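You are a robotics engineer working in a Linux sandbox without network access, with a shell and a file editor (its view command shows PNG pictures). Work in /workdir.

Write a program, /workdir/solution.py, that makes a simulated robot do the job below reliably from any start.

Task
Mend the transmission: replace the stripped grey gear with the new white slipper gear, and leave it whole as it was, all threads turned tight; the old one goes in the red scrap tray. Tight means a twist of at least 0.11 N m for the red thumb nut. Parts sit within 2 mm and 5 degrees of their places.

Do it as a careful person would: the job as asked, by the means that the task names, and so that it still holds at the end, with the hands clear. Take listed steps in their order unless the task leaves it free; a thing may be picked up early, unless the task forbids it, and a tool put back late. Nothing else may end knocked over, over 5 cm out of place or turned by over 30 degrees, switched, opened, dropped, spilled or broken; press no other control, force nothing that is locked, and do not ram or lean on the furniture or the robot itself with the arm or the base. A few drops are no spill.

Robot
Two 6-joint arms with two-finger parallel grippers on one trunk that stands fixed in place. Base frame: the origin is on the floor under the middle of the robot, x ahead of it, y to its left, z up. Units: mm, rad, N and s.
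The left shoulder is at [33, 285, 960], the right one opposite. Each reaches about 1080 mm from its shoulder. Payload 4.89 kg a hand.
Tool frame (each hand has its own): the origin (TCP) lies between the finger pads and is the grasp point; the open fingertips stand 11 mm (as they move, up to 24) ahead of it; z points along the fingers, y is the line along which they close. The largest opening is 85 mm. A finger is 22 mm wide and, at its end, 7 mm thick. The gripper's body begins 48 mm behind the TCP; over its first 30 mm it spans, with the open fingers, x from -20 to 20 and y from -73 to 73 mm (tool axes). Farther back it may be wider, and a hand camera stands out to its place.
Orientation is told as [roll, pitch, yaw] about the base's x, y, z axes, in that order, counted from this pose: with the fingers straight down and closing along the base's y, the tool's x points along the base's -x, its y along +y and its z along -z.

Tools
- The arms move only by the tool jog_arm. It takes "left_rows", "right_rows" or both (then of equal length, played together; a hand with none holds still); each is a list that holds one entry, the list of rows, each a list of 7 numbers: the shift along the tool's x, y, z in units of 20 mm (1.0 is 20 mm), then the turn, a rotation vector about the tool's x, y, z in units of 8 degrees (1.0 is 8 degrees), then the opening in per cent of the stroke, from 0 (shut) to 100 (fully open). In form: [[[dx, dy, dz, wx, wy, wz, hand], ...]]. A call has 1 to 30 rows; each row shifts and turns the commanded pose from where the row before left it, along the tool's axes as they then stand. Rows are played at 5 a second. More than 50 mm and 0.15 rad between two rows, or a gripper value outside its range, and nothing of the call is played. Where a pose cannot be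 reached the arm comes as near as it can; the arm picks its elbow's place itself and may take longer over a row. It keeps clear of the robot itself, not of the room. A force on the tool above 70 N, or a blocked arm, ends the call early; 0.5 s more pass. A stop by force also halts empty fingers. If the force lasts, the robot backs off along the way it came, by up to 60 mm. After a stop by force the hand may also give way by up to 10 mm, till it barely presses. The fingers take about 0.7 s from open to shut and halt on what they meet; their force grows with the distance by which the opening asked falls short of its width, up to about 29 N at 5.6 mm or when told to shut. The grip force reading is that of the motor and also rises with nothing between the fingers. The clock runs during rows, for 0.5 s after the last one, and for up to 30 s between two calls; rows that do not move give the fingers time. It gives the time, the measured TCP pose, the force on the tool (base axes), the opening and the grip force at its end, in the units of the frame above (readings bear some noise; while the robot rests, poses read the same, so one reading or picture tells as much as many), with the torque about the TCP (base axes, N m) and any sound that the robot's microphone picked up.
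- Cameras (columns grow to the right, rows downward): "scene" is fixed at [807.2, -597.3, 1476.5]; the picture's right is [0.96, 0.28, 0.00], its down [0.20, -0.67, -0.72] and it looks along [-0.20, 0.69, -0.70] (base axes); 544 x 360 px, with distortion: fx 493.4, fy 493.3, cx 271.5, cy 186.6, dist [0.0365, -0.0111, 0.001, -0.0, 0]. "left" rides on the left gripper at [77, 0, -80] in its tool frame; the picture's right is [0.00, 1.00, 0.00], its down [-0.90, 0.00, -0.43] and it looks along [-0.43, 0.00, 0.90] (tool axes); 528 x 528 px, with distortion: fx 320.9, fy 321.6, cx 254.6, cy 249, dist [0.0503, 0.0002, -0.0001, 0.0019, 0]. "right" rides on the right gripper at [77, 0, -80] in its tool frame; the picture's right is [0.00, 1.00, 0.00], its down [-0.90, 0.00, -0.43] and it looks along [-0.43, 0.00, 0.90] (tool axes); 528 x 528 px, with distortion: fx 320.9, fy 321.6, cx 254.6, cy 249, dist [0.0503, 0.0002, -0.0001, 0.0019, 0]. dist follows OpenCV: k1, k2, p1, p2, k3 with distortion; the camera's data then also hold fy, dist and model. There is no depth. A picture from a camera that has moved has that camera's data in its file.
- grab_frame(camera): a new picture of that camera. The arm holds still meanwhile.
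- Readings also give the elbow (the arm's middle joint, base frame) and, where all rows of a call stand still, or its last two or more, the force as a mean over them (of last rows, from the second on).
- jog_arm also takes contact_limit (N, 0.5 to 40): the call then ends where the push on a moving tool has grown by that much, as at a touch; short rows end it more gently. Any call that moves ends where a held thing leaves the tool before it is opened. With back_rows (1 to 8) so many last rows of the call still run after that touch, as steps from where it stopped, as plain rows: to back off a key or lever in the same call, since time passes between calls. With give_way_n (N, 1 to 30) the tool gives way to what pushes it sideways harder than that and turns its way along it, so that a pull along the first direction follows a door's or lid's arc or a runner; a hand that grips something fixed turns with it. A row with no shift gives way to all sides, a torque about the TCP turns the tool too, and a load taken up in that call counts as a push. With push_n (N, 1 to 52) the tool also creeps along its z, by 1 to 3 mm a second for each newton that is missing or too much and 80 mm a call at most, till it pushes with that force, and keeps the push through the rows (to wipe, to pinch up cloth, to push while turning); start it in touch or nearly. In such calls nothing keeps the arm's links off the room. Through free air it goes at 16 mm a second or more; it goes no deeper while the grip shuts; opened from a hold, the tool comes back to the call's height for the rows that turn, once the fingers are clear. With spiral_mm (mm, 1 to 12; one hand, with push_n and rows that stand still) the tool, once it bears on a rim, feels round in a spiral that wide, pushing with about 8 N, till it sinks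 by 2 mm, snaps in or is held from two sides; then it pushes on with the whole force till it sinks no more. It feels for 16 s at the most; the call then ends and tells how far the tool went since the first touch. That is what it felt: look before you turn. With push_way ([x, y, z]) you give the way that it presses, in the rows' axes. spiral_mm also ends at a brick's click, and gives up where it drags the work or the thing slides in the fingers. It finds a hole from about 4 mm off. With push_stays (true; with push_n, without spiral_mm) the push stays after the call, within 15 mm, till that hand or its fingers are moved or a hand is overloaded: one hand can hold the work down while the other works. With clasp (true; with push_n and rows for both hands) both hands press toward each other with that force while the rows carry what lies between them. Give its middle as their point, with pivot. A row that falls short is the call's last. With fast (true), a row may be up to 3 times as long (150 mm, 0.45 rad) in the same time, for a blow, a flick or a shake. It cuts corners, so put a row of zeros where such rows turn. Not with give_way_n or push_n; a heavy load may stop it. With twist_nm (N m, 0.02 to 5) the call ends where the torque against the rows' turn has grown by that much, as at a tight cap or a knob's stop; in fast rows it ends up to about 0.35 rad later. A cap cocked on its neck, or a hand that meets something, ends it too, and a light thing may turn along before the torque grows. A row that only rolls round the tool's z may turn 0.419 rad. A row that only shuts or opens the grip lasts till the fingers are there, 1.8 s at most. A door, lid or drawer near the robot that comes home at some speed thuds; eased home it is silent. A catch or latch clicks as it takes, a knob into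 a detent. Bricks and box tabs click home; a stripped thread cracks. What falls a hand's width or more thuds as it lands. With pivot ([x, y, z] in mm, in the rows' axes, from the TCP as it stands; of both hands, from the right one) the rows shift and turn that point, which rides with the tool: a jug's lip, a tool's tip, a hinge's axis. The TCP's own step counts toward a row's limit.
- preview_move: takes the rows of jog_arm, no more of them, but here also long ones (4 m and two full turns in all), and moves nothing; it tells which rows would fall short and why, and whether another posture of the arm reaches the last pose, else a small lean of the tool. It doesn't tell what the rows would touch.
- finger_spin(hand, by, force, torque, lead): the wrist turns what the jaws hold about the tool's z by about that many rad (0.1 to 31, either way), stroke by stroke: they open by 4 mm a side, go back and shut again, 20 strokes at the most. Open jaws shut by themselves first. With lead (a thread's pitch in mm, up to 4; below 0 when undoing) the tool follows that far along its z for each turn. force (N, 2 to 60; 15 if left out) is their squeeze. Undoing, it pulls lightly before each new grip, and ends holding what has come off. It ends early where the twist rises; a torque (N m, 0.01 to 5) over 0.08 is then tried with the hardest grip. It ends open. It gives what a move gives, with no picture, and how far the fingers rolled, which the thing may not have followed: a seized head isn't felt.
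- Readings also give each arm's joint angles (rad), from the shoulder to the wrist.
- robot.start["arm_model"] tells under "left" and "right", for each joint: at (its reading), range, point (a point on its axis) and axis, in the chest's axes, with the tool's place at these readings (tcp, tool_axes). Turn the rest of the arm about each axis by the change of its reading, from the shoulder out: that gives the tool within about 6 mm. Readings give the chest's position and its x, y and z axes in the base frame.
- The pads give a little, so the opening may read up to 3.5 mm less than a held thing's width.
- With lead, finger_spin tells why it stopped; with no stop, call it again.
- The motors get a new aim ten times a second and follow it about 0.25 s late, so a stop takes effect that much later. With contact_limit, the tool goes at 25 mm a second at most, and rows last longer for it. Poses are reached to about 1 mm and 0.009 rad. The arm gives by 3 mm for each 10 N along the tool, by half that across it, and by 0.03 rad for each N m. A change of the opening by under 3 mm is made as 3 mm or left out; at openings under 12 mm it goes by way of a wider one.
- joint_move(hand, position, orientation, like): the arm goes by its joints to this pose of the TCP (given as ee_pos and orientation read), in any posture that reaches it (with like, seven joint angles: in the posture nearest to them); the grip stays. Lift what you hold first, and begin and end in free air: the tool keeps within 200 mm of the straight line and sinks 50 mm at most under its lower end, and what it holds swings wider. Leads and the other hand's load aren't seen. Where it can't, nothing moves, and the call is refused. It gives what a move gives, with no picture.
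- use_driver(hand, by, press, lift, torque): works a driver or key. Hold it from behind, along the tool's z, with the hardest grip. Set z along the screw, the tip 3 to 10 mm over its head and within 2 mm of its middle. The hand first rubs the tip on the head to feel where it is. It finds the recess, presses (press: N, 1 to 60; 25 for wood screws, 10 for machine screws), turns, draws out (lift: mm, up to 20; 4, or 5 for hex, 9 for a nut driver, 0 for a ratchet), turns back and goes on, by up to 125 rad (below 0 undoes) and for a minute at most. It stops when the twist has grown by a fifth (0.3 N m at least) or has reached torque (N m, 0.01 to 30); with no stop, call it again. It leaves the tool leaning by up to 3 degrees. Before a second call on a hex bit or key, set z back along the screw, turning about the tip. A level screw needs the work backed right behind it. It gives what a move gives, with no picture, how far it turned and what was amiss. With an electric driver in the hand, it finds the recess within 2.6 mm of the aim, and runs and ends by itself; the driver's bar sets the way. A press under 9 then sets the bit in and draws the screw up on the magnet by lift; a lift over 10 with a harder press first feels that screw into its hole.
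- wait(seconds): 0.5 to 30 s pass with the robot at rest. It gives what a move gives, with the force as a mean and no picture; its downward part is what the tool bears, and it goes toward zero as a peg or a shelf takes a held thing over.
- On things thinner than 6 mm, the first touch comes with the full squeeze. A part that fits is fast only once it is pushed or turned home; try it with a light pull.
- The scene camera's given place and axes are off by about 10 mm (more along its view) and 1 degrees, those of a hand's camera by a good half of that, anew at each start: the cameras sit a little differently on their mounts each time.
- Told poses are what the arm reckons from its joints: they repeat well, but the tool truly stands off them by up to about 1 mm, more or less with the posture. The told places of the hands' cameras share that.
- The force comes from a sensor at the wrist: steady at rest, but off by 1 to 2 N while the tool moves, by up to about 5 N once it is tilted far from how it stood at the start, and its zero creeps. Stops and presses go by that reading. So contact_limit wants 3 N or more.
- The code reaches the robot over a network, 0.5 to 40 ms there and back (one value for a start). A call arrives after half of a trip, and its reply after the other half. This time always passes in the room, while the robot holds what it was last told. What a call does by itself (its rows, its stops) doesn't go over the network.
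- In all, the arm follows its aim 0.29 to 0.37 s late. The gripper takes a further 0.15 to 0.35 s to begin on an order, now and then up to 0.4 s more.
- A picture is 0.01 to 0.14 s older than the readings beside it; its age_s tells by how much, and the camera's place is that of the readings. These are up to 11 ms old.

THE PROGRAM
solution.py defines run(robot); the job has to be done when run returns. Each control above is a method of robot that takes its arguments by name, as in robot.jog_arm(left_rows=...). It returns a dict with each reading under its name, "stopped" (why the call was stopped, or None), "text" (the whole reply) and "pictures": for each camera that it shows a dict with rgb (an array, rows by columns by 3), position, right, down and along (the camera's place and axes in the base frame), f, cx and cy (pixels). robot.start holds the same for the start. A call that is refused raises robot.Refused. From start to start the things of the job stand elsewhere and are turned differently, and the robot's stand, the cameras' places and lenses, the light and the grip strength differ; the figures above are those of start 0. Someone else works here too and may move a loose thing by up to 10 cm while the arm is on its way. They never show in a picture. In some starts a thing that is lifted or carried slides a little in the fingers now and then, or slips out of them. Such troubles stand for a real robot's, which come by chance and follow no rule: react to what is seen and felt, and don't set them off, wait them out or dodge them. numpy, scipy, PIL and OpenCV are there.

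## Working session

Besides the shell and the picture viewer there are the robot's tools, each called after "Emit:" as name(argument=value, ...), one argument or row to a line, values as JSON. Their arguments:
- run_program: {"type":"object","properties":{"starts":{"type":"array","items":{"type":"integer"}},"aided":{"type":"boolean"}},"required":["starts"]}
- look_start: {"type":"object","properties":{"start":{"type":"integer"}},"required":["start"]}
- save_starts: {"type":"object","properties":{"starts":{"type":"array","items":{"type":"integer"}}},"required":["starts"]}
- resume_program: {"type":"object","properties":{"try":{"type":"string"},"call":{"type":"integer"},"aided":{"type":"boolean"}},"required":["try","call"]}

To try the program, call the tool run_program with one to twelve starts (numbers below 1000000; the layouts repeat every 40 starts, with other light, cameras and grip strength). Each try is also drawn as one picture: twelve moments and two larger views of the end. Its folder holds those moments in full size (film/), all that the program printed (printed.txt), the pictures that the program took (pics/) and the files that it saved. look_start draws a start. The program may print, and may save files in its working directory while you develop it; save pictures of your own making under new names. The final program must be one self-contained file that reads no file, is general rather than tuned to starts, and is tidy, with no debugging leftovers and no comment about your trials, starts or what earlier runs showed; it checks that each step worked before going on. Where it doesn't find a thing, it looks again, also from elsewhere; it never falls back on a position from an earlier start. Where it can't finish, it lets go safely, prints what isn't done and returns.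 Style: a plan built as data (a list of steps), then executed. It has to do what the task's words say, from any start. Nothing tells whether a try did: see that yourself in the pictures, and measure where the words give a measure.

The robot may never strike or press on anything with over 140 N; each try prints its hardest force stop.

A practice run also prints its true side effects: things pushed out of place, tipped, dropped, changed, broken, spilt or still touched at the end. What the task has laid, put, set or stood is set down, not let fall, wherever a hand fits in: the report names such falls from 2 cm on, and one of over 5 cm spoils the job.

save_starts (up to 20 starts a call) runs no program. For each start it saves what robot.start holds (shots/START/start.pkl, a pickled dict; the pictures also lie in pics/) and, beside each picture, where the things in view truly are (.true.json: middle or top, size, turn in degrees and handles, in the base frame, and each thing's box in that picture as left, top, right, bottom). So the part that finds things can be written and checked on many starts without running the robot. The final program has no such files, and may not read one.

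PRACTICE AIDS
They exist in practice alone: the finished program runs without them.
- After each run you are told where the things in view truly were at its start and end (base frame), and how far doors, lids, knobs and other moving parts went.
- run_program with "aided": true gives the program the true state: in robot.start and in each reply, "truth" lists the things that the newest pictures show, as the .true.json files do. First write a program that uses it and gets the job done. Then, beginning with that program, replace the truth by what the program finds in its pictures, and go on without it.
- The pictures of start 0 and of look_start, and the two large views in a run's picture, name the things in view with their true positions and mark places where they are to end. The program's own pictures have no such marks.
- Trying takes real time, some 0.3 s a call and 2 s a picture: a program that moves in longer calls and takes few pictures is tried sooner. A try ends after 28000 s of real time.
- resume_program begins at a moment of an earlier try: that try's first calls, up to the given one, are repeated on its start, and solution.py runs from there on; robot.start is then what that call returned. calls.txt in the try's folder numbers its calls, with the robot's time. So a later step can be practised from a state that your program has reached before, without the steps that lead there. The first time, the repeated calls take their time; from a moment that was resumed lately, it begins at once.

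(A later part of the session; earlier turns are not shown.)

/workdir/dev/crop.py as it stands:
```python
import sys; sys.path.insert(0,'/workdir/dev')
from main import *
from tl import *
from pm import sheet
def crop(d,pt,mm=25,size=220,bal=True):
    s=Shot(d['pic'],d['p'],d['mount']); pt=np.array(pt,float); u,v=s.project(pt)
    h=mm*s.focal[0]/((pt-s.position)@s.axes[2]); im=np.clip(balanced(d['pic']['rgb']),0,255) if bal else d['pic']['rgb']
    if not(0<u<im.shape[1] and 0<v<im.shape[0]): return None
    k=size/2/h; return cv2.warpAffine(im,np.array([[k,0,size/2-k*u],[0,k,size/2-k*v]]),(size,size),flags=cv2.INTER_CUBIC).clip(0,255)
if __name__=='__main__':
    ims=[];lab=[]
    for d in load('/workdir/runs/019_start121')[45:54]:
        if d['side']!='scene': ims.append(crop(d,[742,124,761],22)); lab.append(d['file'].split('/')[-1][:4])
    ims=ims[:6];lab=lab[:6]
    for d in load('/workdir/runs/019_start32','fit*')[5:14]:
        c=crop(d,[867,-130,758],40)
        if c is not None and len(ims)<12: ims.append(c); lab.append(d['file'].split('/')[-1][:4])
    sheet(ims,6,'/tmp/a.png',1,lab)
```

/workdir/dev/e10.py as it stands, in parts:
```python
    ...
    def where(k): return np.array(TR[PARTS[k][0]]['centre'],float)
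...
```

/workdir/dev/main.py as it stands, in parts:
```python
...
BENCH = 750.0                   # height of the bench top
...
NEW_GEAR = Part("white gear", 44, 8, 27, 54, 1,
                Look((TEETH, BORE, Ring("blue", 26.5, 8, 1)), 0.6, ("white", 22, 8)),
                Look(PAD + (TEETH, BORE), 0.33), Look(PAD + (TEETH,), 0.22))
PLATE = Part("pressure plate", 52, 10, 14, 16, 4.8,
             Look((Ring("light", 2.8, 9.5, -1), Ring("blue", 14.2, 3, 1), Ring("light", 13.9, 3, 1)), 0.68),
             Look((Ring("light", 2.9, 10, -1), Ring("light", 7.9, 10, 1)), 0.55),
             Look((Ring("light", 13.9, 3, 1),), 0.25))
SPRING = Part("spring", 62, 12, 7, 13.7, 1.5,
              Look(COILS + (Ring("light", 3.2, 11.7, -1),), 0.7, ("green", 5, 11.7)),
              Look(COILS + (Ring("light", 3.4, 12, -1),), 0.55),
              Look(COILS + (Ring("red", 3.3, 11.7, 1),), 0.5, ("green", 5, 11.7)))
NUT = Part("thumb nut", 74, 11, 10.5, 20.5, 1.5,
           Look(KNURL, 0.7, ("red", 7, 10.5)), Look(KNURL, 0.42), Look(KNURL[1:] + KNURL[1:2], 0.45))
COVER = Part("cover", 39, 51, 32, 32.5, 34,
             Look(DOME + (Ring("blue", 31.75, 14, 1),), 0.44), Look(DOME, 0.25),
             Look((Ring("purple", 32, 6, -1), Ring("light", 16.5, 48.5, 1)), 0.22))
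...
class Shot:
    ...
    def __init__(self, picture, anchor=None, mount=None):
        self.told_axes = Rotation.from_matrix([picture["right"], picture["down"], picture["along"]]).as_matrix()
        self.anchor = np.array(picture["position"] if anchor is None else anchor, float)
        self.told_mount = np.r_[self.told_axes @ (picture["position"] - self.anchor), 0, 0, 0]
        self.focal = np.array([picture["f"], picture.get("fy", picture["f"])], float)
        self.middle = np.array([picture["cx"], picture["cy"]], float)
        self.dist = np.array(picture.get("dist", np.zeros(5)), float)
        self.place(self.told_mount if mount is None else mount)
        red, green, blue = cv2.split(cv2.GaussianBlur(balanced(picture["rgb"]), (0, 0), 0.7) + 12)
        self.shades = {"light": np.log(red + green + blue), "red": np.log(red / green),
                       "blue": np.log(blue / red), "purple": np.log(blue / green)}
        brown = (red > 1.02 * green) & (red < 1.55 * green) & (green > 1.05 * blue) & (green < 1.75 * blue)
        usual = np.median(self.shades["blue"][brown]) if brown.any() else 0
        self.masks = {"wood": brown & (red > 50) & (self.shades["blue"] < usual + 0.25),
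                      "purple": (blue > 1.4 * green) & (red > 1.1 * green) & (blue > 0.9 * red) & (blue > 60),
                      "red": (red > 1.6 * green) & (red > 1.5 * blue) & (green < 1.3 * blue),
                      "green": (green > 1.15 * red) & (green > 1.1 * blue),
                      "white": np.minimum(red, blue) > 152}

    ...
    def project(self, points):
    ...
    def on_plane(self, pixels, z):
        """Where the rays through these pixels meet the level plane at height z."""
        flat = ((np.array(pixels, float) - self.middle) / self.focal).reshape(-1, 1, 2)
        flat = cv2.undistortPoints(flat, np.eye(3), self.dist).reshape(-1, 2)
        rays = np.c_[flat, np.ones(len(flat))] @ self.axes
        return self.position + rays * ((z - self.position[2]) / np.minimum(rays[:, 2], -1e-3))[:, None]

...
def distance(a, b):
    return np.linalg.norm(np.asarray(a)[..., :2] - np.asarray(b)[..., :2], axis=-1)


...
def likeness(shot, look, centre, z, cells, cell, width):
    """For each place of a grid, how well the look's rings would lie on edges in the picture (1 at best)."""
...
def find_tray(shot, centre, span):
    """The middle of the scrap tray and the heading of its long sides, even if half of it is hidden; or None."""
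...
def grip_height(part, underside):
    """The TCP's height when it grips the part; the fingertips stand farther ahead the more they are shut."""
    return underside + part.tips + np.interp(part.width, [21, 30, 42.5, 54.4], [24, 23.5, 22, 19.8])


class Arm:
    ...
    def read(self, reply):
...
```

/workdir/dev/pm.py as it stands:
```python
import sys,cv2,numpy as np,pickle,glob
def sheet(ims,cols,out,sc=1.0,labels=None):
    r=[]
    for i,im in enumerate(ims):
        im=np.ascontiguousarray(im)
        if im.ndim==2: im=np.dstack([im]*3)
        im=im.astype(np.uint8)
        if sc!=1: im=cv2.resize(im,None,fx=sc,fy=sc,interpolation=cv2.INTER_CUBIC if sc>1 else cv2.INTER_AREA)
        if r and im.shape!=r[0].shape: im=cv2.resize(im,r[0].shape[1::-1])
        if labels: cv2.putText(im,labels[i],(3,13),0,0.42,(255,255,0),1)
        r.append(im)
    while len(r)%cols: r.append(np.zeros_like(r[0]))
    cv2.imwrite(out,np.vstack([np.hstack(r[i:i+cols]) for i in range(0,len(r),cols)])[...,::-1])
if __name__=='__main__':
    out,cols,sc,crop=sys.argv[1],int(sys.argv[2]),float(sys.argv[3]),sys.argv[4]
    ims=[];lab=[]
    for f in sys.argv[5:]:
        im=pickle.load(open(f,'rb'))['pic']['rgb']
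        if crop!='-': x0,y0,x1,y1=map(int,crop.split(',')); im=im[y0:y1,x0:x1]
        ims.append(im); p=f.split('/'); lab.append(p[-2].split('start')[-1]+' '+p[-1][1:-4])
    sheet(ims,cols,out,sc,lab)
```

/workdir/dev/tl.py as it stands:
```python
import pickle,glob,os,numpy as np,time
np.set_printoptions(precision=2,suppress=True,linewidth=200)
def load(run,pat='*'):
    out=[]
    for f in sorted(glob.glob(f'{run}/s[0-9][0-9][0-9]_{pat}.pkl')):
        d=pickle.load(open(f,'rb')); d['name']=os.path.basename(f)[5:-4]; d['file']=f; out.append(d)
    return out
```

Emit:
run_program(
  starts=[32,207,37,300,301,302,303,304,305,306,307,308],
  aided=true,
)

```text
start 32: the program ran to its end; ended at 572 s after 367 calls; force stops 0; side effects: none; picture: runs/021_start32/film.png
truly, at the start (base frame, mm): white slipper gear middle [867.0, -130.0, 754.0], turned 139.0 degrees; silver pressure plate middle [721.0, 85.0, 807.0], turned -45.0 degrees; green slipper spring middle [721.0, 85.0, 818.0], turned -45.0 degrees; red thumb nut middle [721.0, 85.0, 829.0], turned -45.0 degrees; clear gear cover middle [721.0, 85.0, 815.0], turned -45.0 degrees; stripped grey gear middle [721.0, 85.0, 798.0], turned -45.0 degrees; red scrap tray top [638.0, 35.0, 757.0], turned 36.0 degrees; red scrap tray middle [638.0, 34.0, 764.0], turned 36.0 degrees; sponge middle [841.0, 403.0, 765.0]; charge current dial middle [955.0, 274.0, 806.0], turned to 0.0 degrees (shut -60.0, open 60.0)
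truly, at the end (base frame, mm): white slipper gear middle [722.0, 85.0, 798.0], turned 138.0 degrees; silver pressure plate middle [721.0, 84.0, 807.0], turned -49.0 degrees; green slipper spring middle [721.0, 85.0, 818.0], turned -49.0 degrees; red thumb nut middle [721.0, 85.0, 829.0], turned 97.0 degrees; clear gear cover middle [721.0, 85.0, 815.0], turned -46.0 degrees; stripped grey gear middle [643.0, 34.0, 761.0], turned -100.0 degrees; red scrap tray top [638.0, 35.0, 757.0], turned 36.0 degrees; red scrap tray middle [638.0, 34.0, 764.0], turned 36.0 degrees; green pack plug middle [889.0, 83.0, 753.0], turned 49.0 degrees; green pack lead middle [926.0, 42.0, 753.0]; gold pack plug middle [928.0, 122.0, 753.0], turned 49.0 degrees; gold pack lead middle [965.0, 81.0, 753.0]; charge current dial middle [955.0, 274.0, 806.0], turned to 0.0 degrees (shut -60.0, open 60.0); charger start key middle [987.0, 242.0, 800.0], slid to -0.0 (shut 0.0, open 2.0); green label pack middle [993.0, -25.0, 758.0], turned -45.0 degrees; gold label pack middle [1032.0, 14.0, 758.0], turned -45.0 degrees
truly, parts that move: charge current dial turns from -60 (shut) to 60 (open) degrees: 0 at the start, 0 to 0 on the way, 0 at the end; charger start key slides from 0 (shut) to 2 (open) mm: -0 at the start, -0 to -0 on the way, -0 at the end; load test key slides from 0 (shut) to 2 (open) mm: -0 at the start, -0 to -0 on the way, -0 at the end
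Setback: the thumb nut does not stay where it is seen
The transmission is mended.

start 207: the program ran to its end; ended at 542 s after 328 calls; force stops 0; side effects: none; picture: runs/021_start207/film.png
truly, at the start (base frame, mm): white slipper gear middle [767.0, -228.0, 754.0], turned 102.0 degrees; silver pressure plate middle [686.0, -21.0, 807.0], turned -45.0 degrees; red thumb nut middle [686.0, -21.0, 829.0], turned -45.0 degrees; clear gear cover middle [686.0, -21.0, 815.0], turned -45.0 degrees; stripped grey gear middle [686.0, -21.0, 798.0], turned -45.0 degrees; red scrap tray top [516.0, 36.0, 754.0], turned -45.0 degrees; sponge middle [806.0, 297.0, 765.0]; charge current dial middle [920.0, 168.0, 806.0], turned to 0.0 degrees (shut -60.0, open 60.0); charger start key middle [952.0, 136.0, 800.0], slid to -0.0 (shut 0.0, open 2.0); pack charger middle [965.0, 159.0, 776.0], turned -45.0 degrees; red scrap tray middle [516.0, 36.0, 761.0], turned -45.0 degrees; gold pack plug middle [892.0, 17.0, 753.0], turned 49.0 degrees; green pack plug middle [854.0, -22.0, 753.0], turned 49.0 degrees
truly, at the end (base frame, mm): white slipper gear middle [686.0, -21.0, 798.0], turned 101.0 degrees; silver pressure plate middle [686.0, -21.0, 807.0], turned -149.0 degrees; red thumb nut middle [686.0, -21.0, 829.0], turned 40.0 degrees; clear gear cover middle [686.0, -21.0, 815.0], turned -45.0 degrees; stripped grey gear middle [519.0, 36.0, 758.0], turned 1.0 degrees; red scrap tray top [516.0, 36.0, 754.0], turned -45.0 degrees; green pack plug middle [854.0, -22.0, 753.0], turned 49.0 degrees; red scrap tray middle [516.0, 36.0, 761.0], turned -45.0 degrees; green pack lead middle [891.0, -64.0, 753.0]; gold pack plug middle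 [892.0, 17.0, 753.0], turned 49.0 degrees; gold pack lead middle [930.0, -25.0, 753.0]; charge current dial middle [920.0, 168.0, 806.0], turned to 0.0 degrees (shut -60.0, open 60.0); charger start key middle [952.0, 136.0, 800.0], slid to -0.0 (shut 0.0, open 2.0); green label pack middle [958.0, -130.0, 758.0], turned -45.0 degrees; gold label pack middle [997.0, -92.0, 758.0], turned -45.0 degrees; pack charger middle [965.0, 159.0, 776.0], turned -45.0 degrees
truly, parts that move: charge current dial turns from -60 (shut) to 60 (open) degrees: 0 at the start, 0 to 0 on the way, 0 at the end; charger start key slides from 0 (shut) to 2 (open) mm: -0 at the start, -0 to -0 on the way, -0 at the end; load test key slides from 0 (shut) to 2 (open) mm: -0 at the start, -0 to -0 on the way, -0 at the end
Setback: the pressure plate slipped out
Setback: the thumb nut does not catch the thread
The transmission is mended.

start 37: the program ran to its end; ended at 485 s after 276 calls; force stops 0; side effects: none; picture: runs/021_start37/film.png
truly, at the start (base frame, mm): white slipper gear middle [746.0, -143.0, 754.0], turned 36.0 degrees; silver pressure plate middle [686.0, 49.0, 807.0], turned -45.0 degrees; green slipper spring middle [686.0, 49.0, 818.0], turned -45.0 degrees; red thumb nut middle [686.0, 49.0, 829.0], turned -45.0 degrees; clear gear cover middle [686.0, 49.0, 815.0], turned -45.0 degrees; stripped grey gear middle [686.0, 49.0, 798.0], turned -45.0 degrees; red scrap tray top [516.0, 106.0, 754.0], turned -45.0 degrees; red scrap tray middle [516.0, 106.0, 761.0], turned -45.0 degrees; sponge middle [806.0, 368.0, 765.0]
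truly, at the end (base frame, mm): white slipper gear middle [686.0, 49.0, 798.0], turned 36.0 degrees; silver pressure plate middle [685.0, 50.0, 807.0], turned -47.0 degrees; green slipper spring middle [685.0, 50.0, 818.0], turned -50.0 degrees; red thumb nut middle [686.0, 49.0, 829.0], turned 51.0 degrees; clear gear cover middle [686.0, 49.0, 815.0], turned -45.0 degrees; stripped grey gear middle [517.0, 106.0, 758.0], turned 0.0 degrees; red scrap tray top [516.0, 106.0, 754.0], turned -45.0 degrees; green pack plug middle [854.0, 48.0, 753.0], turned 49.0 degrees; red scrap tray middle [516.0, 106.0, 761.0], turned -45.0 degrees; green pack lead middle [891.0, 7.0, 753.0]; gold pack plug middle [892.0, 87.0, 753.0], turned 49.0 degrees; gold pack lead middle [930.0, 45.0, 753.0]; charge current dial middle [920.0, 238.0, 806.0], turned to 0.0 degrees (shut -60.0, open 60.0); green label pack middle [958.0, -60.0, 758.0], turned -45.0 degrees; gold label pack middle [997.0, -21.0, 758.0], turned -45.0 degrees; pack charger middle [965.0, 230.0, 776.0], turned -45.0 degrees
truly, parts that move: charge current dial turns from -60 (shut) to 60 (open) degrees: 0 at the start, 0 to 0 on the way, 0 at the end; charger start key slides from 0 (shut) to 2 (open) mm: -0 at the start, -0 to -0 on the way, -0 at the end
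The transmission is mended.

start 300: the program ran to its end; ended at 509 s after 296 calls; force stops 0; side effects: none; picture: runs/021_start300/film.png
truly, at the start (base frame, mm): white slipper gear middle [827.0, -194.0, 754.0], turned 72.0 degrees; silver pressure plate middle [820.0, 0.0, 807.0], turned -90.0 degrees; green slipper spring middle [820.0, 0.0, 818.0], turned -90.0 degrees; red thumb nut middle [820.0, 0.0, 829.0], turned -90.0 degrees; clear gear cover middle [820.0, 0.0, 815.0], turned -90.0 degrees; stripped grey gear middle [820.0, 0.0, 798.0], turned -90.0 degrees; red scrap tray top [740.0, 160.0, 754.0], turned -90.0 degrees; red scrap tray middle [740.0, 160.0, 761.0], turned -90.0 degrees
truly, at the end (base frame, mm): white slipper gear middle [820.0, 0.0, 798.0], turned 73.0 degrees; silver pressure plate middle [820.0, 0.0, 807.0], turned -91.0 degrees; green slipper spring middle [820.0, 0.0, 818.0], turned -93.0 degrees; red thumb nut middle [820.0, 0.0, 829.0], turned 10.0 degrees; clear gear cover middle [820.0, 0.0, 815.0], turned -90.0 degrees; stripped grey gear middle [743.0, 160.0, 758.0], turned -91.0 degrees; red scrap tray top [740.0, 160.0, 754.0], turned -90.0 degrees; green pack plug middle [938.0, -120.0, 753.0], turned 4.0 degrees; red scrap tray middle [740.0, 160.0, 761.0], turned -90.0 degrees; green pack lead middle [934.0, -175.0, 753.0]; gold pack plug middle [993.0, -120.0, 753.0], turned 4.0 degrees; gold pack lead middle [989.0, -175.0, 753.0]; charge current dial middle [1119.0, -32.0, 806.0], turned to 0.0 degrees (shut -60.0, open 60.0); charger start key middle [1119.0, -77.0, 800.0], slid to -0.0 (shut 0.0, open 2.0); green label pack middle [935.0, -270.0, 758.0], turned -90.0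 degrees; gold label pack middle [990.0, -270.0, 758.0], turned -90.0 degrees
truly, parts that move: charge current dial turns from -60 (shut) to 60 (open) degrees: 0 at the start, 0 to 0 on the way, 0 at the end; charger start key slides from 0 (shut) to 2 (open) mm: -0 at the start, -0 to -0 on the way, -0 at the end; load test key slides from 0 (shut) to 2 (open) mm: -0 at the start, -0 to -0 on the way, -0 at the end
The transmission is mended.

start 301: the program ran to its end; ended at 464 s after 273 calls; force stops 0; side effects: none; picture: runs/021_start301/film.png
truly, at the start (base frame, mm): white slipper gear middle [709.0, -140.0, 754.0], turned 44.0 degrees; silver pressure plate middle [651.0, 14.0, 807.0], turned -45.0 degrees; green slipper spring middle [651.0, 14.0, 818.0], turned -45.0 degrees; red thumb nut middle [651.0, 14.0, 829.0], turned -45.0 degrees; clear gear cover middle [651.0, 14.0, 815.0], turned -45.0 degrees; stripped grey gear middle [651.0, 14.0, 798.0], turned -45.0 degrees; red scrap tray top [481.0, 71.0, 754.0], turned -45.0 degrees; sponge middle [771.0, 332.0, 765.0]; charge current dial middle [885.0, 203.0, 806.0], turned to 0.0 degrees (shut -60.0, open 60.0); charger start key middle [916.0, 171.0, 800.0], slid to -0.0 (shut 0.0, open 2.0); pack charger middle [930.0, 194.0, 776.0], turned -45.0 degrees; gold pack plug middle [857.0, 52.0, 753.0], turned 49.0 degrees; green pack plug middle [818.0, 13.0, 753.0], turned 49.0 degrees; red scrap tray middle [481.0, 71.0, 761.0], turned -45.0 degrees; gold pack lead middle [894.0, 10.0, 753.0]; green pack lead middle [855.0, -29.0, 753.0]
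truly, at the end (base frame, mm): white slipper gear middle [651.0, 14.0, 798.0], turned 43.0 degrees; silver pressure plate middle [650.0, 14.0, 807.0], turned -47.0 degrees; green slipper spring middle [651.0, 14.0, 818.0], turned -49.0 degrees; red thumb nut middle [651.0, 14.0, 829.0], turned 52.0 degrees; clear gear cover middle [651.0, 14.0, 815.0], turned -45.0 degrees; stripped grey gear middle [482.0, 70.0, 758.0], turned 0.0 degrees; green pack plug middle [818.0, 13.0, 753.0], turned 49.0 degrees; red scrap tray middle [481.0, 71.0, 761.0], turned -45.0 degrees; green pack lead middle [855.0, -29.0, 753.0]; gold pack plug middle [857.0, 52.0, 753.0], turned 49.0 degrees; gold pack lead middle [894.0, 10.0, 753.0]; charge current dial middle [885.0, 203.0, 806.0], turned to 0.0 degrees (shut -60.0, open 60.0); green label pack middle [923.0, -95.0, 758.0], turned -45.0 degrees; gold label pack middle [962.0, -57.0, 758.0], turned -45.0 degrees; pack charger middle [930.0, 194.0, 776.0], turned -45.0 degrees; sponge middle [771.0, 332.0, 765.0]
truly, parts that move: charge current dial turns from -60 (shut) to 60 (open) degrees: 0 at the start, 0 to 0 on the way, 0 at the end; charger start key slides from 0 (shut) to 2 (open) mm: -0 at the start, -0 to -0 on the way, -0 at the end; load test key slides from 0 (shut) to 2 (open) mm: -0 at the start, -0 to -0 on the way, -0 at the end
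The transmission is mended.

start 302: the program ran to its end; ended at 472 s after 284 calls; force stops 0; side effects: none; picture: runs/021_start302/film.png
truly, at the start (base frame, mm): white slipper gear middle [822.0, -144.0, 754.0], turned -126.0 degrees; silver pressure plate middle [721.0, 14.0, 807.0], turned -45.0 degrees; green slipper spring middle [721.0, 14.0, 818.0], turned -45.0 degrees; red thumb nut middle [721.0, 14.0, 829.0], turned -45.0 degrees; clear gear cover middle [721.0, 14.0, 815.0], turned -45.0 degrees; stripped grey gear middle [721.0, 14.0, 798.0], turned -45.0 degrees; red scrap tray top [552.0, 71.0, 754.0], turned -45.0 degrees; red scrap tray middle [552.0, 71.0, 761.0], turned -45.0 degrees
truly, at the end (base frame, mm): white slipper gear middle [722.0, 14.0, 798.0], turned -127.0 degrees; silver pressure plate middle [721.0, 14.0, 807.0], turned -46.0 degrees; green slipper spring middle [721.0, 15.0, 818.0], turned -48.0 degrees; red thumb nut middle [721.0, 14.0, 829.0], turned 44.0 degrees; clear gear cover middle [721.0, 14.0, 815.0], turned -45.0 degrees; stripped grey gear middle [554.0, 71.0, 758.0], turned 0.0 degrees; red scrap tray top [552.0, 71.0, 754.0], turned -45.0 degrees; green pack plug middle [889.0, 13.0, 753.0], turned 49.0 degrees; red scrap tray middle [552.0, 71.0, 761.0], turned -45.0 degrees; green pack lead middle [926.0, -28.0, 753.0]; gold pack plug middle [928.0, 52.0, 753.0], turned 49.0 degrees; gold pack lead middle [965.0, 10.0, 753.0]; charge current dial middle [955.0, 203.0, 806.0], turned to 0.0 degrees (shut -60.0, open 60.0); charger start key middle [987.0, 172.0, 800.0], slid to -0.0 (shut 0.0, open 2.0); green label pack middle [994.0, -95.0, 758.0], turned -45.0 degrees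; gold label pack middle [1032.0, -56.0, 758.0], turned -45.0 degrees
truly, parts that move: charge current dial turns from -60 (shut) to 60 (open) degrees: 0 at the start, 0 to 0 on the way, 0 at the end; charger start key slides from 0 (shut) to 2 (open) mm: -0 at the start, -0 to -0 on the way, -0 at the end; load test key slides from 0 (shut) to 2 (open) mm: -0 at the start, -0 to -0 on the way, -0 at the end
The transmission is mended.

start 303: the program ran to its end; ended at 465 s after 277 calls; force stops 0; side effects: none; picture: runs/021_start303/film.png
truly, at the start (base frame, mm): white slipper gear middle [728.0, -59.0, 754.0], turned 44.0 degrees; silver pressure plate middle [686.0, 49.0, 807.0], turned -45.0 degrees; green slipper spring middle [686.0, 49.0, 818.0], turned -45.0 degrees; red thumb nut middle [686.0, 49.0, 829.0], turned -45.0 degrees; clear gear cover middle [686.0, 49.0, 815.0], turned -45.0 degrees; stripped grey gear middle [686.0, 49.0, 798.0], turned -45.0 degrees; red scrap tray top [516.0, 106.0, 754.0], turned -45.0 degrees; sponge middle [806.0, 368.0, 765.0]; charge current dial middle [920.0, 238.0, 806.0], turned to 0.0 degrees (shut -60.0, open 60.0); red scrap tray middle [516.0, 106.0, 761.0], turned -45.0 degrees
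truly, at the end (base frame, mm): white slipper gear middle [686.0, 50.0, 798.0], turned 66.0 degrees; silver pressure plate middle [686.0, 49.0, 807.0], turned -47.0 degrees; green slipper spring middle [686.0, 49.0, 818.0], turned -49.0 degrees; red thumb nut middle [686.0, 49.0, 829.0], turned 58.0 degrees; clear gear cover middle [686.0, 49.0, 815.0], turned -45.0 degrees; stripped grey gear middle [519.0, 105.0, 758.0], turned 0.0 degrees; red scrap tray top [516.0, 106.0, 754.0], turned -45.0 degrees; green pack plug middle [854.0, 48.0, 753.0], turned 49.0 degrees; red scrap tray middle [516.0, 106.0, 761.0], turned -45.0 degrees; green pack lead middle [891.0, 7.0, 753.0]; gold pack plug middle [892.0, 87.0, 753.0], turned 49.0 degrees; gold pack lead middle [930.0, 45.0, 753.0]; green label pack middle [958.0, -60.0, 758.0], turned -45.0 degrees; gold label pack middle [997.0, -21.0, 758.0], turned -45.0 degrees; pack charger middle [965.0, 230.0, 776.0], turned -45.0 degrees
truly, parts that move: charge current dial turns from -60 (shut) to 60 (open) degrees: 0 at the start, 0 to 0 on the way, 0 at the end; charger start key slides from 0 (shut) to 2 (open) mm: -0 at the start, -0 to -0 on the way, -0 at the end
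The transmission is mended.

start 304: the program ran to its end; ended at 466 s after 280 calls; force stops 0; side effects: none; picture: runs/021_start304/film.png
truly, at the start (base frame, mm): white slipper gear middle [745.0, -129.0, 754.0], turned 101.0 degrees; silver pressure plate middle [721.0, 14.0, 807.0], turned -45.0 degrees; green slipper spring middle [721.0, 14.0, 818.0], turned -45.0 degrees; red thumb nut middle [721.0, 14.0, 829.0], turned -45.0 degrees; clear gear cover middle [721.0, 14.0, 815.0], turned -45.0 degrees; stripped grey gear middle [721.0, 14.0, 798.0], turned -45.0 degrees; red scrap tray top [552.0, 71.0, 754.0], turned -45.0 degrees; sponge middle [841.0, 333.0, 765.0]; red scrap tray middle [552.0, 71.0, 761.0], turned -45.0 degrees; charge current dial middle [955.0, 203.0, 806.0], turned to 0.0 degrees (shut -60.0, open 60.0)
truly, at the end (base frame, mm): white slipper gear middle [721.0, 15.0, 798.0], turned 100.0 degrees; silver pressure plate middle [722.0, 14.0, 807.0], turned -46.0 degrees; green slipper spring middle [721.0, 15.0, 818.0], turned -36.0 degrees; red thumb nut middle [721.0, 14.0, 829.0], turned 40.0 degrees; clear gear cover middle [721.0, 14.0, 815.0], turned -45.0 degrees; stripped grey gear middle [553.0, 71.0, 758.0], turned -1.0 degrees; red scrap tray top [552.0, 71.0, 754.0], turned -45.0 degrees; green pack plug middle [889.0, 13.0, 753.0], turned 49.0 degrees; red scrap tray middle [552.0, 71.0, 761.0], turned -45.0 degrees; green pack lead middle [926.0, -28.0, 753.0]; gold pack plug middle [928.0, 52.0, 753.0], turned 49.0 degrees; gold pack lead middle [965.0, 10.0, 753.0]; charge current dial middle [955.0, 203.0, 806.0], turned to 0.0 degrees (shut -60.0, open 60.0); charger start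 key middle [987.0, 172.0, 800.0], slid to -0.0 (shut 0.0, open 2.0); green label pack middle [994.0, -95.0, 758.0], turned -45.0 degrees; gold label pack middle [1032.0, -56.0, 758.0], turned -45.0 degrees
truly, parts that move: charge current dial turns from -60 (shut) to 60 (open) degrees: 0 at the start, 0 to 0 on the way, 0 at the end; charger start key slides from 0 (shut) to 2 (open) mm: -0 at the start, -0 to -0 on the way, -0 at the end; load test key slides from 0 (shut) to 2 (open) mm: -0 at the start, -0 to -0 on the way, -0 at the end
The transmission is mended.

start 305: the program ran to its end; ended at 462 s after 275 calls; force stops 0; side effects: none; picture: runs/021_start305/film.png
truly, at the start (base frame, mm): white slipper gear middle [739.0, -196.0, 754.0], turned -15.0 degrees; silver pressure plate middle [686.0, -21.0, 807.0], turned -45.0 degrees; green slipper spring middle [686.0, -21.0, 818.0], turned -45.0 degrees; red thumb nut middle [686.0, -21.0, 829.0], turned -45.0 degrees; clear gear cover middle [686.0, -21.0, 815.0], turned -45.0 degrees; stripped grey gear middle [686.0, -21.0, 798.0], turned -45.0 degrees; red scrap tray top [516.0, 35.0, 754.0], turned -45.0 degrees; red scrap tray middle [516.0, 35.0, 761.0], turned -45.0 degrees; sponge middle [806.0, 297.0, 765.0]
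truly, at the end (base frame, mm): white slipper gear middle [686.0, -21.0, 798.0], turned -16.0 degrees; silver pressure plate middle [686.0, -21.0, 807.0], turned -47.0 degrees; green slipper spring middle [686.0, -22.0, 818.0], turned -48.0 degrees; red thumb nut middle [686.0, -21.0, 829.0], turned 44.0 degrees; clear gear cover middle [686.0, -21.0, 815.0], turned -45.0 degrees; stripped grey gear middle [519.0, 35.0, 758.0], turned 0.0 degrees; red scrap tray top [516.0, 35.0, 754.0], turned -45.0 degrees; green pack plug middle [854.0, -23.0, 753.0], turned 49.0 degrees; red scrap tray middle [516.0, 35.0, 761.0], turned -45.0 degrees; green pack lead middle [891.0, -64.0, 753.0]; gold pack plug middle [892.0, 16.0, 753.0], turned 49.0 degrees; gold pack lead middle [930.0, -25.0, 753.0]; charge current dial middle [920.0, 168.0, 806.0], turned to 0.0 degrees (shut -60.0, open 60.0); charger start key middle [952.0, 136.0, 800.0], slid to -0.0 (shut 0.0, open 2.0); green label pack middle [958.0, -131.0, 758.0], turned -45.0 degrees; gold label pack middle [997.0, -92.0, 758.0], turned -45.0 degrees
truly, parts that move: charge current dial turns from -60 (shut) to 60 (open) degrees: 0 at the start, 0 to 0 on the way, 0 at the end; charger start key slides from 0 (shut) to 2 (open) mm: -0 at the start, -0 to -0 on the way, -0 at the end; load test key slides from 0 (shut) to 2 (open) mm: -0 at the start, -0 to -0 on the way, -0 at the end
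The transmission is mended.

start 306: the program ran to its end; ended at 490 s after 288 calls; force stops 0; side effects: none; picture: runs/021_start306/film.png
truly, at the start (base frame, mm): white slipper gear middle [762.0, -64.0, 754.0], turned 26.0 degrees; silver pressure plate middle [615.0, 50.0, 807.0], turned -45.0 degrees; green slipper spring middle [615.0, 50.0, 818.0], turned -45.0 degrees; red thumb nut middle [615.0, 50.0, 829.0], turned -45.0 degrees; clear gear cover middle [615.0, 50.0, 815.0], turned -45.0 degrees; stripped grey gear middle [615.0, 50.0, 798.0], turned -45.0 degrees; red scrap tray top [445.0, 106.0, 754.0], turned -45.0 degrees; sponge middle [735.0, 368.0, 765.0]; charge current dial middle [849.0, 239.0, 806.0], turned to 0.0 degrees (shut -60.0, open 60.0); charger start key middle [881.0, 207.0, 800.0], slid to -0.0 (shut 0.0, open 2.0); red scrap tray middle [445.0, 106.0, 761.0], turned -45.0 degrees; pack charger middle [894.0, 230.0, 776.0], turned -45.0 degrees; gold pack plug middle [822.0, 87.0, 753.0], turned 49.0 degrees; green pack plug middle [783.0, 48.0, 753.0], turned 49.0 degrees; gold pack lead middle [859.0, 46.0, 753.0]; green pack lead middle [820.0, 7.0, 753.0]
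truly, at the end (base frame, mm): white slipper gear middle [615.0, 49.0, 798.0], turned 25.0 degrees; silver pressure plate middle [615.0, 49.0, 807.0], turned -47.0 degrees; green slipper spring middle [616.0, 50.0, 818.0], turned -49.0 degrees; red thumb nut middle [615.0, 50.0, 829.0], turned 48.0 degrees; clear gear cover middle [615.0, 50.0, 815.0], turned -45.0 degrees; stripped grey gear middle [448.0, 105.0, 758.0], turned 1.0 degrees; red scrap tray top [445.0, 106.0, 754.0], turned -45.0 degrees; green pack plug middle [783.0, 48.0, 753.0], turned 49.0 degrees; red scrap tray middle [445.0, 106.0, 761.0], turned -45.0 degrees; green pack lead middle [820.0, 7.0, 753.0]; gold pack plug middle [822.0, 87.0, 753.0], turned 49.0 degrees; gold pack lead middle [859.0, 46.0, 753.0]; green label pack middle [887.0, -60.0, 758.0], turned -45.0 degrees; gold label pack middle [926.0, -21.0, 758.0], turned -45.0 degrees; pack charger middle [894.0, 230.0, 776.0], turned -45.0 degrees; pack checker middle [993.0, 110.0, 765.0], turned -45.0 degrees
truly, parts that move: charge current dial turns from -60 (shut) to 60 (open) degrees: 0 at the start, 0 to 0 on the way, 0 at the end; charger start key slides from 0 (shut) to 2 (open) mm: -0 at the start, -0 to -0 on the way, -0 at the end; load test key slides from 0 (shut) to 2 (open) mm: -0 at the start, -0 to -0 on the way, -0 at the end
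The transmission is mended.

start 307: the program ran to its end; ended at 460 s after 288 calls; force stops 0; side effects: none; picture: runs/021_start307/film.png
truly, at the start (base frame, mm): white slipper gear middle [657.0, -46.0, 754.0], turned 82.0 degrees; silver pressure plate middle [686.0, 120.0, 807.0], turned -45.0 degrees; green slipper spring middle [686.0, 120.0, 818.0], turned -45.0 degrees; red thumb nut middle [686.0, 120.0, 829.0], turned -45.0 degrees; clear gear cover middle [686.0, 120.0, 815.0], turned -45.0 degrees; stripped grey gear middle [686.0, 120.0, 798.0], turned -45.0 degrees; red scrap tray top [750.0, 179.0, 757.0], turned -147.0 degrees; sponge middle [806.0, 439.0, 765.0]; charge current dial middle [920.0, 309.0, 806.0], turned to 0.0 degrees (shut -60.0, open 60.0)
truly, at the end (base frame, mm): white slipper gear middle [686.0, 120.0, 798.0], turned 138.0 degrees; silver pressure plate middle [686.0, 120.0, 807.0], turned -46.0 degrees; green slipper spring middle [686.0, 120.0, 818.0], turned -48.0 degrees; red thumb nut middle [686.0, 120.0, 829.0], turned 48.0 degrees; clear gear cover middle [686.0, 120.0, 815.0], turned -45.0 degrees; stripped grey gear middle [751.0, 177.0, 761.0], turned -102.0 degrees; red scrap tray top [750.0, 179.0, 757.0], turned -147.0 degrees; red scrap tray middle [750.0, 179.0, 764.0], turned -147.0 degrees; green pack plug middle [853.0, 119.0, 753.0], turned 49.0 degrees; green pack lead middle [891.0, 78.0, 753.0]; gold pack plug middle [892.0, 158.0, 753.0], turned 49.0 degrees; gold pack lead middle [930.0, 117.0, 753.0]; charger start key middle [952.0, 278.0, 800.0], slid to -0.0 (shut 0.0, open 2.0); green label pack middle [958.0, 11.0, 758.0], turned -45.0 degrees; gold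 label pack middle [997.0, 50.0, 758.0], turned -45.0 degrees; pack charger middle [965.0, 301.0, 776.0], turned -45.0 degrees
truly, parts that move: charge current dial turns from -60 (shut) to 60 (open) degrees: 0 at the start, 0 to 0 on the way, 0 at the end; charger start key slides from 0 (shut) to 2 (open) mm: -0 at the start, -0 to -0 on the way, -0 at the end; load test key slides from 0 (shut) to 2 (open) mm: -0 at the start, -0 to -0 on the way, -0 at the end
The transmission is mended.

start 308: the program ran to its end; ended at 482 s after 289 calls; force stops 0; side effects: none; picture: runs/021_start308/film.png
truly, at the start (base frame, mm): white slipper gear middle [832.0, -77.0, 754.0], turned 132.0 degrees; silver pressure plate middle [686.0, 49.0, 807.0], turned -45.0 degrees; green slipper spring middle [686.0, 49.0, 818.0], turned -45.0 degrees; red thumb nut middle [686.0, 49.0, 829.0], turned -45.0 degrees; clear gear cover middle [686.0, 49.0, 815.0], turned -45.0 degrees; stripped grey gear middle [686.0, 49.0, 798.0], turned -45.0 degrees; red scrap tray top [516.0, 106.0, 754.0], turned -45.0 degrees; red scrap tray middle [516.0, 106.0, 761.0], turned -45.0 degrees; sponge middle [806.0, 368.0, 765.0]; charge current dial middle [920.0, 238.0, 806.0], turned to 0.0 degrees (shut -60.0, open 60.0)
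truly, at the end (base frame, mm): white slipper gear middle [686.0, 49.0, 798.0], turned 131.0 degrees; silver pressure plate middle [686.0, 49.0, 807.0], turned -46.0 degrees; green slipper spring middle [685.0, 49.0, 818.0], turned -74.0 degrees; red thumb nut middle [686.0, 49.0, 829.0], turned 99.0 degrees; clear gear cover middle [686.0, 49.0, 815.0], turned -45.0 degrees; stripped grey gear middle [517.0, 105.0, 758.0], turned 0.0 degrees; red scrap tray top [516.0, 106.0, 754.0], turned -45.0 degrees; green pack plug middle [854.0, 48.0, 753.0], turned 49.0 degrees; red scrap tray middle [516.0, 106.0, 761.0], turned -45.0 degrees; green pack lead middle [891.0, 7.0, 753.0]; gold pack plug middle [892.0, 87.0, 753.0], turned 49.0 degrees; gold pack lead middle [930.0, 45.0, 753.0]; charge current dial middle [920.0, 238.0, 806.0], turned to 0.0 degrees (shut -60.0, open 60.0); charger start key middle [952.0, 206.0, 800.0], slid to -0.0 (shut 0.0, open 2.0); green label pack middle [958.0, -60.0, 758.0], turned -45.0 degrees; gold label pack middle [997.0, -21.0, 758.0], turned -45.0 degrees
truly, parts that move: charge current dial turns from -60 (shut) to 60 (open) degrees: 0 at the start, 0 to 0 on the way, 0 at the end; charger start key slides from 0 (shut) to 2 (open) mm: -0 at the start, -0 to -0 on the way, -0 at the end; load test key slides from 0 (shut) to 2 (open) mm: -0 at the start, -0 to -0 on the way, -0 at the end
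The transmission is mended.
```

```bash
cd /workdir; grep -B40 "SETBACK" runs/021_start32/log.txt | grep -v "^\[.*\] [lr] " | cut -c1-150 | tail -32; echo; grep -B22 -A8 "SETBACK the thumb" runs/021_start207/log.txt | cut -c1-170; grep BORNE runs/021*/log.txt | awk '{print $NF}' | xargs
```

```text
[360.0 #238]   pic 52 screw_on>pick_up>look
[360.0 #238]       find thumb nut.loose None score 0.39/0.70 span 100
[362.2 #240]   pic 53 screw_on>pick_up>hover>look
[362.2 #240]       find thumb nut.loose None score 0.69/0.70 span 140
[363.5 #242]   pic 54 screw_on>pick_up>seek>wide_looks>hover>look
[363.5 #242]       find thumb nut.loose [630.4 156.4] score 0.93/0.70 span 200
[364.9 #244]   pic 55 screw_on>pick_up>hover>look
[364.9 #244]       find thumb nut.loose [630.4 156.2] score 0.92/0.70 span 140
[369.2 #247]   pic 56 screw_on>pick_up>look
[369.2 #247]       find thumb nut.loose None score 0.41/0.70 span 100
[370.7 #249]   pic 57 screw_on>pick_up>hover>look
[370.7 #249]       find thumb nut.loose None score 0.57/0.70 span 140
[372.0 #251]   pic 58 screw_on>pick_up>seek>wide_looks>hover>look
[372.0 #251]       find thumb nut.loose [630.3 156.4] score 0.95/0.70 span 200
[373.4 #253]   pic 59 screw_on>pick_up>hover>look
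[373.4 #253]       find thumb nut.loose [629.9 156.4] score 0.92/0.70 span 140
[377.6 #256]   pic 60 screw_on>pick_up>look
[377.6 #256]       find thumb nut.loose None score 0.39/0.70 span 100
[379.8 #258]   pic 61 screw_on>pick_up>hover>look
[379.8 #258]       find thumb nut.loose None score 0.54/0.70 span 140
[381.1 #260]   pic 62 screw_on>pick_up>seek>wide_looks>hover>look
[381.1 #260]       find thumb nut.loose None score 0.63/0.70 span 200
[384.0 #263]   pic 63 screw_on>pick_up>seek>wide_looks>hover>look
[384.0 #263]       find thumb nut.loose [630.1 156.9] score 0.98/0.70 span 200
[384.0 #263] SETBACK the thumb nut does not stay where it is seen

[328.7 #210] r screw_on>pick_up>take_hold>reach_for>centre_on [635.6  82.3 798.5] yaw -0.40 gap 34.5 sq 0.1 f [0.3 0.2 0.2] tw 0.0 
[329.7 #211] r screw_on>pick_up>take_hold>reach_for>centre_on [635.7  83.6 799.2] yaw -0.40 gap 34.5 sq 0.0 f [ 0.7 -0.2 -0.3] tw 0.0 
[330.8 #212] r screw_on>pick_up>take_hold>reach_for>centre_on [635.7  83.3 798.9] yaw -0.40 gap 34.5 sq 0.2 f [1.1 0.3 0.4] tw 0.01 
[332.4 #213] r screw_on>pick_up>take_hold>reach_for [635.6  83.4 775.7] yaw -0.40 gap 34.8 sq 0.0 f [ 0.4 -0.2  0.5] tw 0.03 
[333.6 #214] r screw_on>pick_up>take_hold>grip [635.6  83.4 775.6] yaw -0.40 gap 20.5 sq 40.9 f [ 0.3 -0.3  0.4] tw 0.02 
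[336.4 #215] r screw_on>pick_up>lift [635.2  83.  867.2] yaw -0.40 gap 20.5 sq 41.4 f [ 0.6  0.2 -0.5] tw -0.01 
[337.9 #216] r screw_on>start_thread [685.1 -20.1 868.2] yaw 0.00 gap 20.5 sq 41.5 f [ 0.2  0.3 -0.3] tw 0.01 
[338.7 #217] r screw_on>start_thread>line_up [685.2 -20.2 867.9] yaw -0.00 gap 20.5 sq 40.5 f [0.2 0.8 0.1] tw 0.0 
[341.1 #218] r screw_on>start_thread>line_up [685.2 -20.1 867.6] yaw -3.05 gap 20.0 sq 40.6 f [0.5 0.2 0. ] tw 0.0 
[341.1 #219]       TRUE nut [687.0, -20.0, 853.0] yaw 80.0 tilt 0
[341.1 #219]   pic 42 screw_on>start_thread>line_up>look
[341.1 #219]       find thumb nut.held [681.2 -20.7] score 0.64/0.42 span 6
[342.1 #220] r screw_on>start_thread>line_up>centre_on [689.6 -20.6 868.1] yaw -3.05 gap 20.0 sq 40.7 f [0.1 0.5 0.3] tw 0.01 
[343.2 #221] r screw_on>start_thread>line_up>centre_on [689.7 -19.7 868. ] yaw -3.04 gap 20.0 sq 40.7 f [ 0.4 -0.1  0. ] tw 0.01 
[344.2 #222] r screw_on>start_thread>line_up>centre_on [689.5 -20.2 868.3] yaw -3.04 gap 20.0 sq 41.1 f [0.6 0.  0.2] tw 0.0 
[345.8 #223] r screw_on>start_thread>lower_onto_shaft [689.2 -19.7 853. ] yaw -3.04 gap 20.0 sq 41.1 f [0.3 0.3 0.5] tw 0.0 
[351.6 #224] r screw_on>start_thread [681.5 -22.8 853.2] yaw 0.24 gap 20.0 sq 41.3 f [ 0.7 -0.4  0. ] tw 0.01 
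[352.9 #225] r screw_on>start_thread>nut_is_fast [681.5 -22.5 855.4] yaw 0.24 gap 20.0 sq 40.2 f [-0.2  0.1 -0.3] tw 0.0 
[354.1 #226] r screw_on>start_thread>nut_is_fast [682.2 -21.9 858.5] yaw 0.24 gap 20.0 sq 41.3 f [ 0.7  0.1 -0.3] tw 0.01 
[359.9 #227] r screw_on>start_thread [687.2 -18.3 853.2] yaw -2.36 gap 20.0 sq 40.7 f [ 0.5 -0.3  0.1] tw -0.01 
[361.1 #228] r screw_on>start_thread>nut_is_fast [687.2 -18.2 855.2] yaw -2.36 gap 20.0 sq 40.9 f [ 0.2  0.6 -0.3] tw -0.01 
[362.4 #229] r screw_on>start_thread>nut_is_fast [687.6 -18.7 858.2] yaw -2.36 gap 20.0 sq 41.0 f [ 0.4 -0.3 -0.3] tw 0.01 
[362.4 #229] SETBACK the thumb nut does not catch the thread
[363.4 #230] r recover>free_the_hand [687.6 -18.7 868.1] yaw -2.36 gap 20.0 sq 40.1 f [ 0.4  0.  -0.5] tw -0.01 
[365.1 #231] r recover>free_the_hand>park [687.5 -18.6 868.1] yaw -0.40 gap 20.0 sq 40.6 f [ 0.2 -0.1 -0.6] tw 0.0 
[366.3 #232] r recover>free_the_hand>park [642.8  86.8 867.7] yaw -0.40 gap 20.0 sq 40.3 f [0.1 0.  0.2] tw 0.0 
[367.5 #233] r recover>free_the_hand>park>set_down [643.2  86.4 803.9] yaw -0.40 gap 20.0 sq 40.8 f [ 1.  -0.2  0.3] tw 0.0 
[370.2 #234] r recover>free_the_hand>park>set_down [643.5  86.  773.9] yaw -0.40 gap 20.0 sq 40.8 f [0.2 0.4 1.7] tw 0.02 stopped in row 10 (right hand): TOUCH
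[372.1 #235] r recover>free_the_hand>park>set_down>let_go [643.5  85.9 808.9] yaw -0.40 gap 35.2 sq 0.1 f [0.4 0.  0.2] tw -0.01 
[373.9 #236] r recover>free_the_hand>park>hover [643.5  86.  809. ] yaw -0.40 gap 85.2 sq 0.1 f [ 0.2 -0.1 -0.2] tw -0.01 
[373.9 #237]       TRUE nut [643.0, 86.0, 755.0] yaw -128.0 tilt 0
0.180 0.140 0.180 0.160 0.150 0.230 0.170 0.200 0.180 0.170 0.150 0.190
```

```bash
cd /workdir/dev; cat > t25.py <<'E'
import sys; sys.path.insert(0,'/workdir/dev')
from crop import *
ims=[];lab=[]
for d in load('/workdir/runs/021_start32')[49:66]:
    c=np.array(d['truth']['nut'][0]); x=crop(d,c,22,200,bal=False)
    if x is not None and len(ims)<6 and int(d['file'].split('/')[-1][1:4]) in (52,53,54,57,63,65): ims.append(x); lab.append(d['file'].split('/')[-1][:4])
for d in load('/workdir/runs/021_start207','screw_on*line_up*'):
    ims.append(crop(d,d['p']-[0,0,20],25,200,bal=False)); lab.append('207 '+d['file'].split('/')[-1][:4])
sheet(ims,8,'/tmp/a.png',1,lab)
key={'fit':None}
for r in sorted(glob.glob('/workdir/runs/01[459]_*')+glob.glob('/workdir/runs/02[1-9]_*')):
    for d in load(r,'*line_up*'):
        for k,p in (('new',NEW_GEAR),('plate',PLATE),('spring',SPRING),('nut',NUT),('cover',COVER)):
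            c=np.array(d['truth'][k][0])
            if abs(d['gap']-p.width)<1.2 and distance(c,d['p'])<12:
                dz=c[2]-(d['p'][2]-grip_height(p,0)+p.height/2); dx=(c-d['p'])@d['R'][:,0]
                if abs(dz)>1.8 or abs(dx)>2.6 or d['truth'][k][1]>1: print(d['file'][14:40],k,'dx %.1f dz %.1f tilt'%(dx,dz),d['truth'][k][1])
E
python3 t25.py; grep -h "set_down .*TOUCH" ../runs/01[459]*/log.txt ../runs/021*/log.txt | sed 's/.*set_down \[ *\([^]]*\)\].*gap \([0-9.]*\).*/\1 \2/' | awk '{printf "%d %.0f\n",$4/3+0.5,$3}' | sort -n | uniq -c | awk '{printf "w%d:z%s x%s  ",$2*3,$3,$1}'
```

```text
015_start47/s036_screw_on- nut dx 0.4 dz 2.3 tilt 0
015_start55/s043_screw_on- nut dx 0.3 dz 1.8 tilt 2
021_start207/s042_screw_on nut dx 1.8 dz 5.4 tilt 0
w12:z774 x1  w12:z775 x1  w12:z776 x2  w15:z775 x4  w15:z776 x31  w15:z778 x4  w15:z779 x32  w15:z780 x1  w15:z787 x1  w21:z774 x2  w21:z775 x6  w21:z776 x30  w30:z808 x1  w33:z806 x2  w33:z807 x27  w33:z808 x6  w51:z774 x2  w51:z775 x25  w51:z776 x2  w51:z780 x5  w51:z781 x1  w54:z775 x2  w54:z776 x1  
```

View /tmp/a.png

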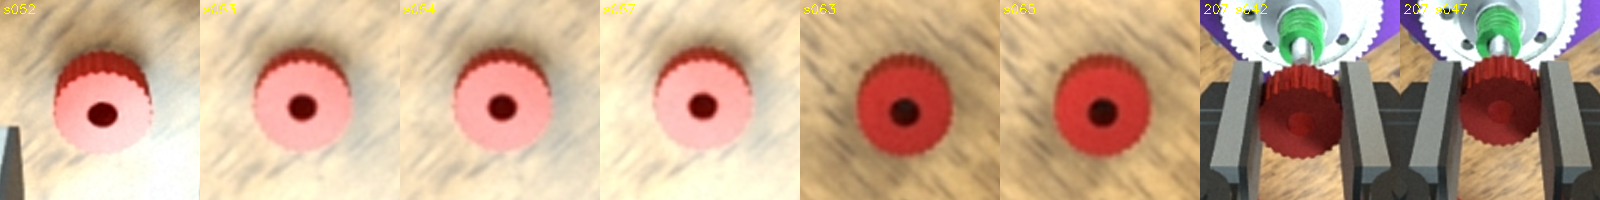

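```bash
cd /workdir/dev; python3 - <<'E'
s=open('main.py').read()
a='"red": (red > 1.6 * green) & (red > 1.5 * blue) & (green < 1.3 * blue),'
assert a in s
s=s.replace(a,'"red": (red * blue > 1.2 * green * green) & (red > 1.25 * np.maximum(green, blue)),')
open('main.py','w').write(s)
E
cat > t26.py <<'E'
import sys; sys.path.insert(0,'/workdir/dev')
from main import *
import main_v1 as old
from tl import *
from multiprocessing import Pool
cv2.setNumThreads(1)
def one(f):
    d=pickle.load(open(f,'rb')); T=d['truth']; out=dict(f=f[14:48])
    for name,S in (('new',Shot),('old',old.Shot)):
        s=S(d['pic'],d['p'],d['mount'])
        t=np.array(T['tray'][0])
        if 'scrap' in f or 'survey' in f:
            u,v=s.project(t)
            if 30<u<500 and 30<v<330:
                r=find_tray(s,t+[10,10,0],130); out['tray'+name]=99 if r is None else distance(r[0],t)
        c=np.array(T['nut'][0])
        if d['side']!='scene' and ('screw_on-pick' in f or 'park' in f):
            pl,sc=likeness(s,NUT.loose,s.on_plane([[260,230]],BENCH)[0],BENCH,150,1.0,1.3)
            res=[]
            for m in (distance(pl,c)<5,(distance(pl,c)>20)&(distance(pl,T['tray'][0])>45)&(distance(pl,T['new' if T['new'][0][2]>790 else 'old'][0])>25)):
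                p=pl.reshape(-1,2)[np.where(m,sc,-9).argmax()]
                res.append(likeness(s,NUT.loose,p,BENCH,12,0.2,min(1.5*np.linalg.norm(s.position-[*p,750])/s.focal[0],2.0))[1].max())
            if c[2]<757 and T['nut'][1]<2 and distance(c,d['p'])<15: out['true'+name]=res[0]
            out['false'+name]=res[1]
    return out
if __name__=='__main__':
    fs=[]
    for r in sorted(glob.glob('/workdir/runs/019_*')+glob.glob('/workdir/runs/021_*')):
        fs+=[f for f in sorted(glob.glob(r+'/s[0-9][0-9][0-9]_*.pkl')) if any(k in f for k in ('screw_on-pick_up','take_off-park','scrap-hover','scrap-look','survey-hover','survey-scene')) and 'calib' not in f][:32]
    with Pool(2) as p: R=p.map(one,fs,4)
    for k in ('tray','true','false'):
        for n in ('old','new'):
            v=np.sort([r[k+n] for r in R if k+n in r]); print(k,n,len(v),v[:10] if k=='true' else v[-10:],'med',np.median(v))
    print([(r['f'],round(r['truenew'],2)) for r in R if r.get('truenew',1)<0.75])
E
time python3 t26.py
python3 - <<'E'
import glob,re,numpy as np,collections
D=collections.defaultdict(list)
for f in glob.glob('/workdir/runs/01[59]*/log.txt')+glob.glob('/workdir/runs/021*/log.txt'):
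    for l in open(f):
        m=re.search(r'line_up \[(.*?)\] yaw (\S+)',l)
        if m: p=np.array(m.group(1).split(),float); y=float(m.group(2))
        m=re.search(r'find (.*?)\.held \[(.*?)\]',l)
        if m: D[m.group(1)].append(-(np.array(m.group(2).split(),float)-p[:2])@[np.cos(y),np.sin(y)])
for k,v in D.items(): print(k,len(v),np.sort(v).round(1)[[0,1,2,len(v)//2,-3,-2,-1]])
E
```

```text
tray old 102 [12.24 13.94 15.92 21.21 24.78 27.05 29.78 29.82 37.75 40.46] med 3.028943913809547
tray new 102 [12.72 15.45 16.89 22.35 24.35 25.19 29.   29.02 39.03 43.34] med 2.990498002138838
true old 88 [0.26 0.39 0.39 0.39 0.43 0.56 0.64 0.67 0.68 0.74] med 0.98158896
true new 88 [0.85 0.86 0.87 0.87 0.88 0.9  0.91 0.91 0.92 0.92] med 0.98158896
false old 178 [0.65 0.66 0.66 0.66 0.67 0.67 0.68 0.68 0.69 0.74] med 0.44747567
false new 178 [0.65 0.66 0.66 0.66 0.67 0.67 0.68 0.68 0.69 0.74] med 0.45013958
[]
pressure plate 33 [-1.1 -0.6 -0.5  0.4  0.7  1.2  1.4]
spring 33 [-1.7 -1.4 -1.3 -0.4  0.3  0.4  0.4]
thumb nut 33 [-4.  -2.2 -1.4 -0.3  0.7  1.4  1.4]
cover 27 [-1.  -1.  -1.  -0.7  0.1  0.2  0.2]
white gear 12 [-0.6 -0.6 -0.5 -0.1  0.3  0.5  0.8]
real	0m20.384s
user	0m35.583s
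sys	0m4.403s
```

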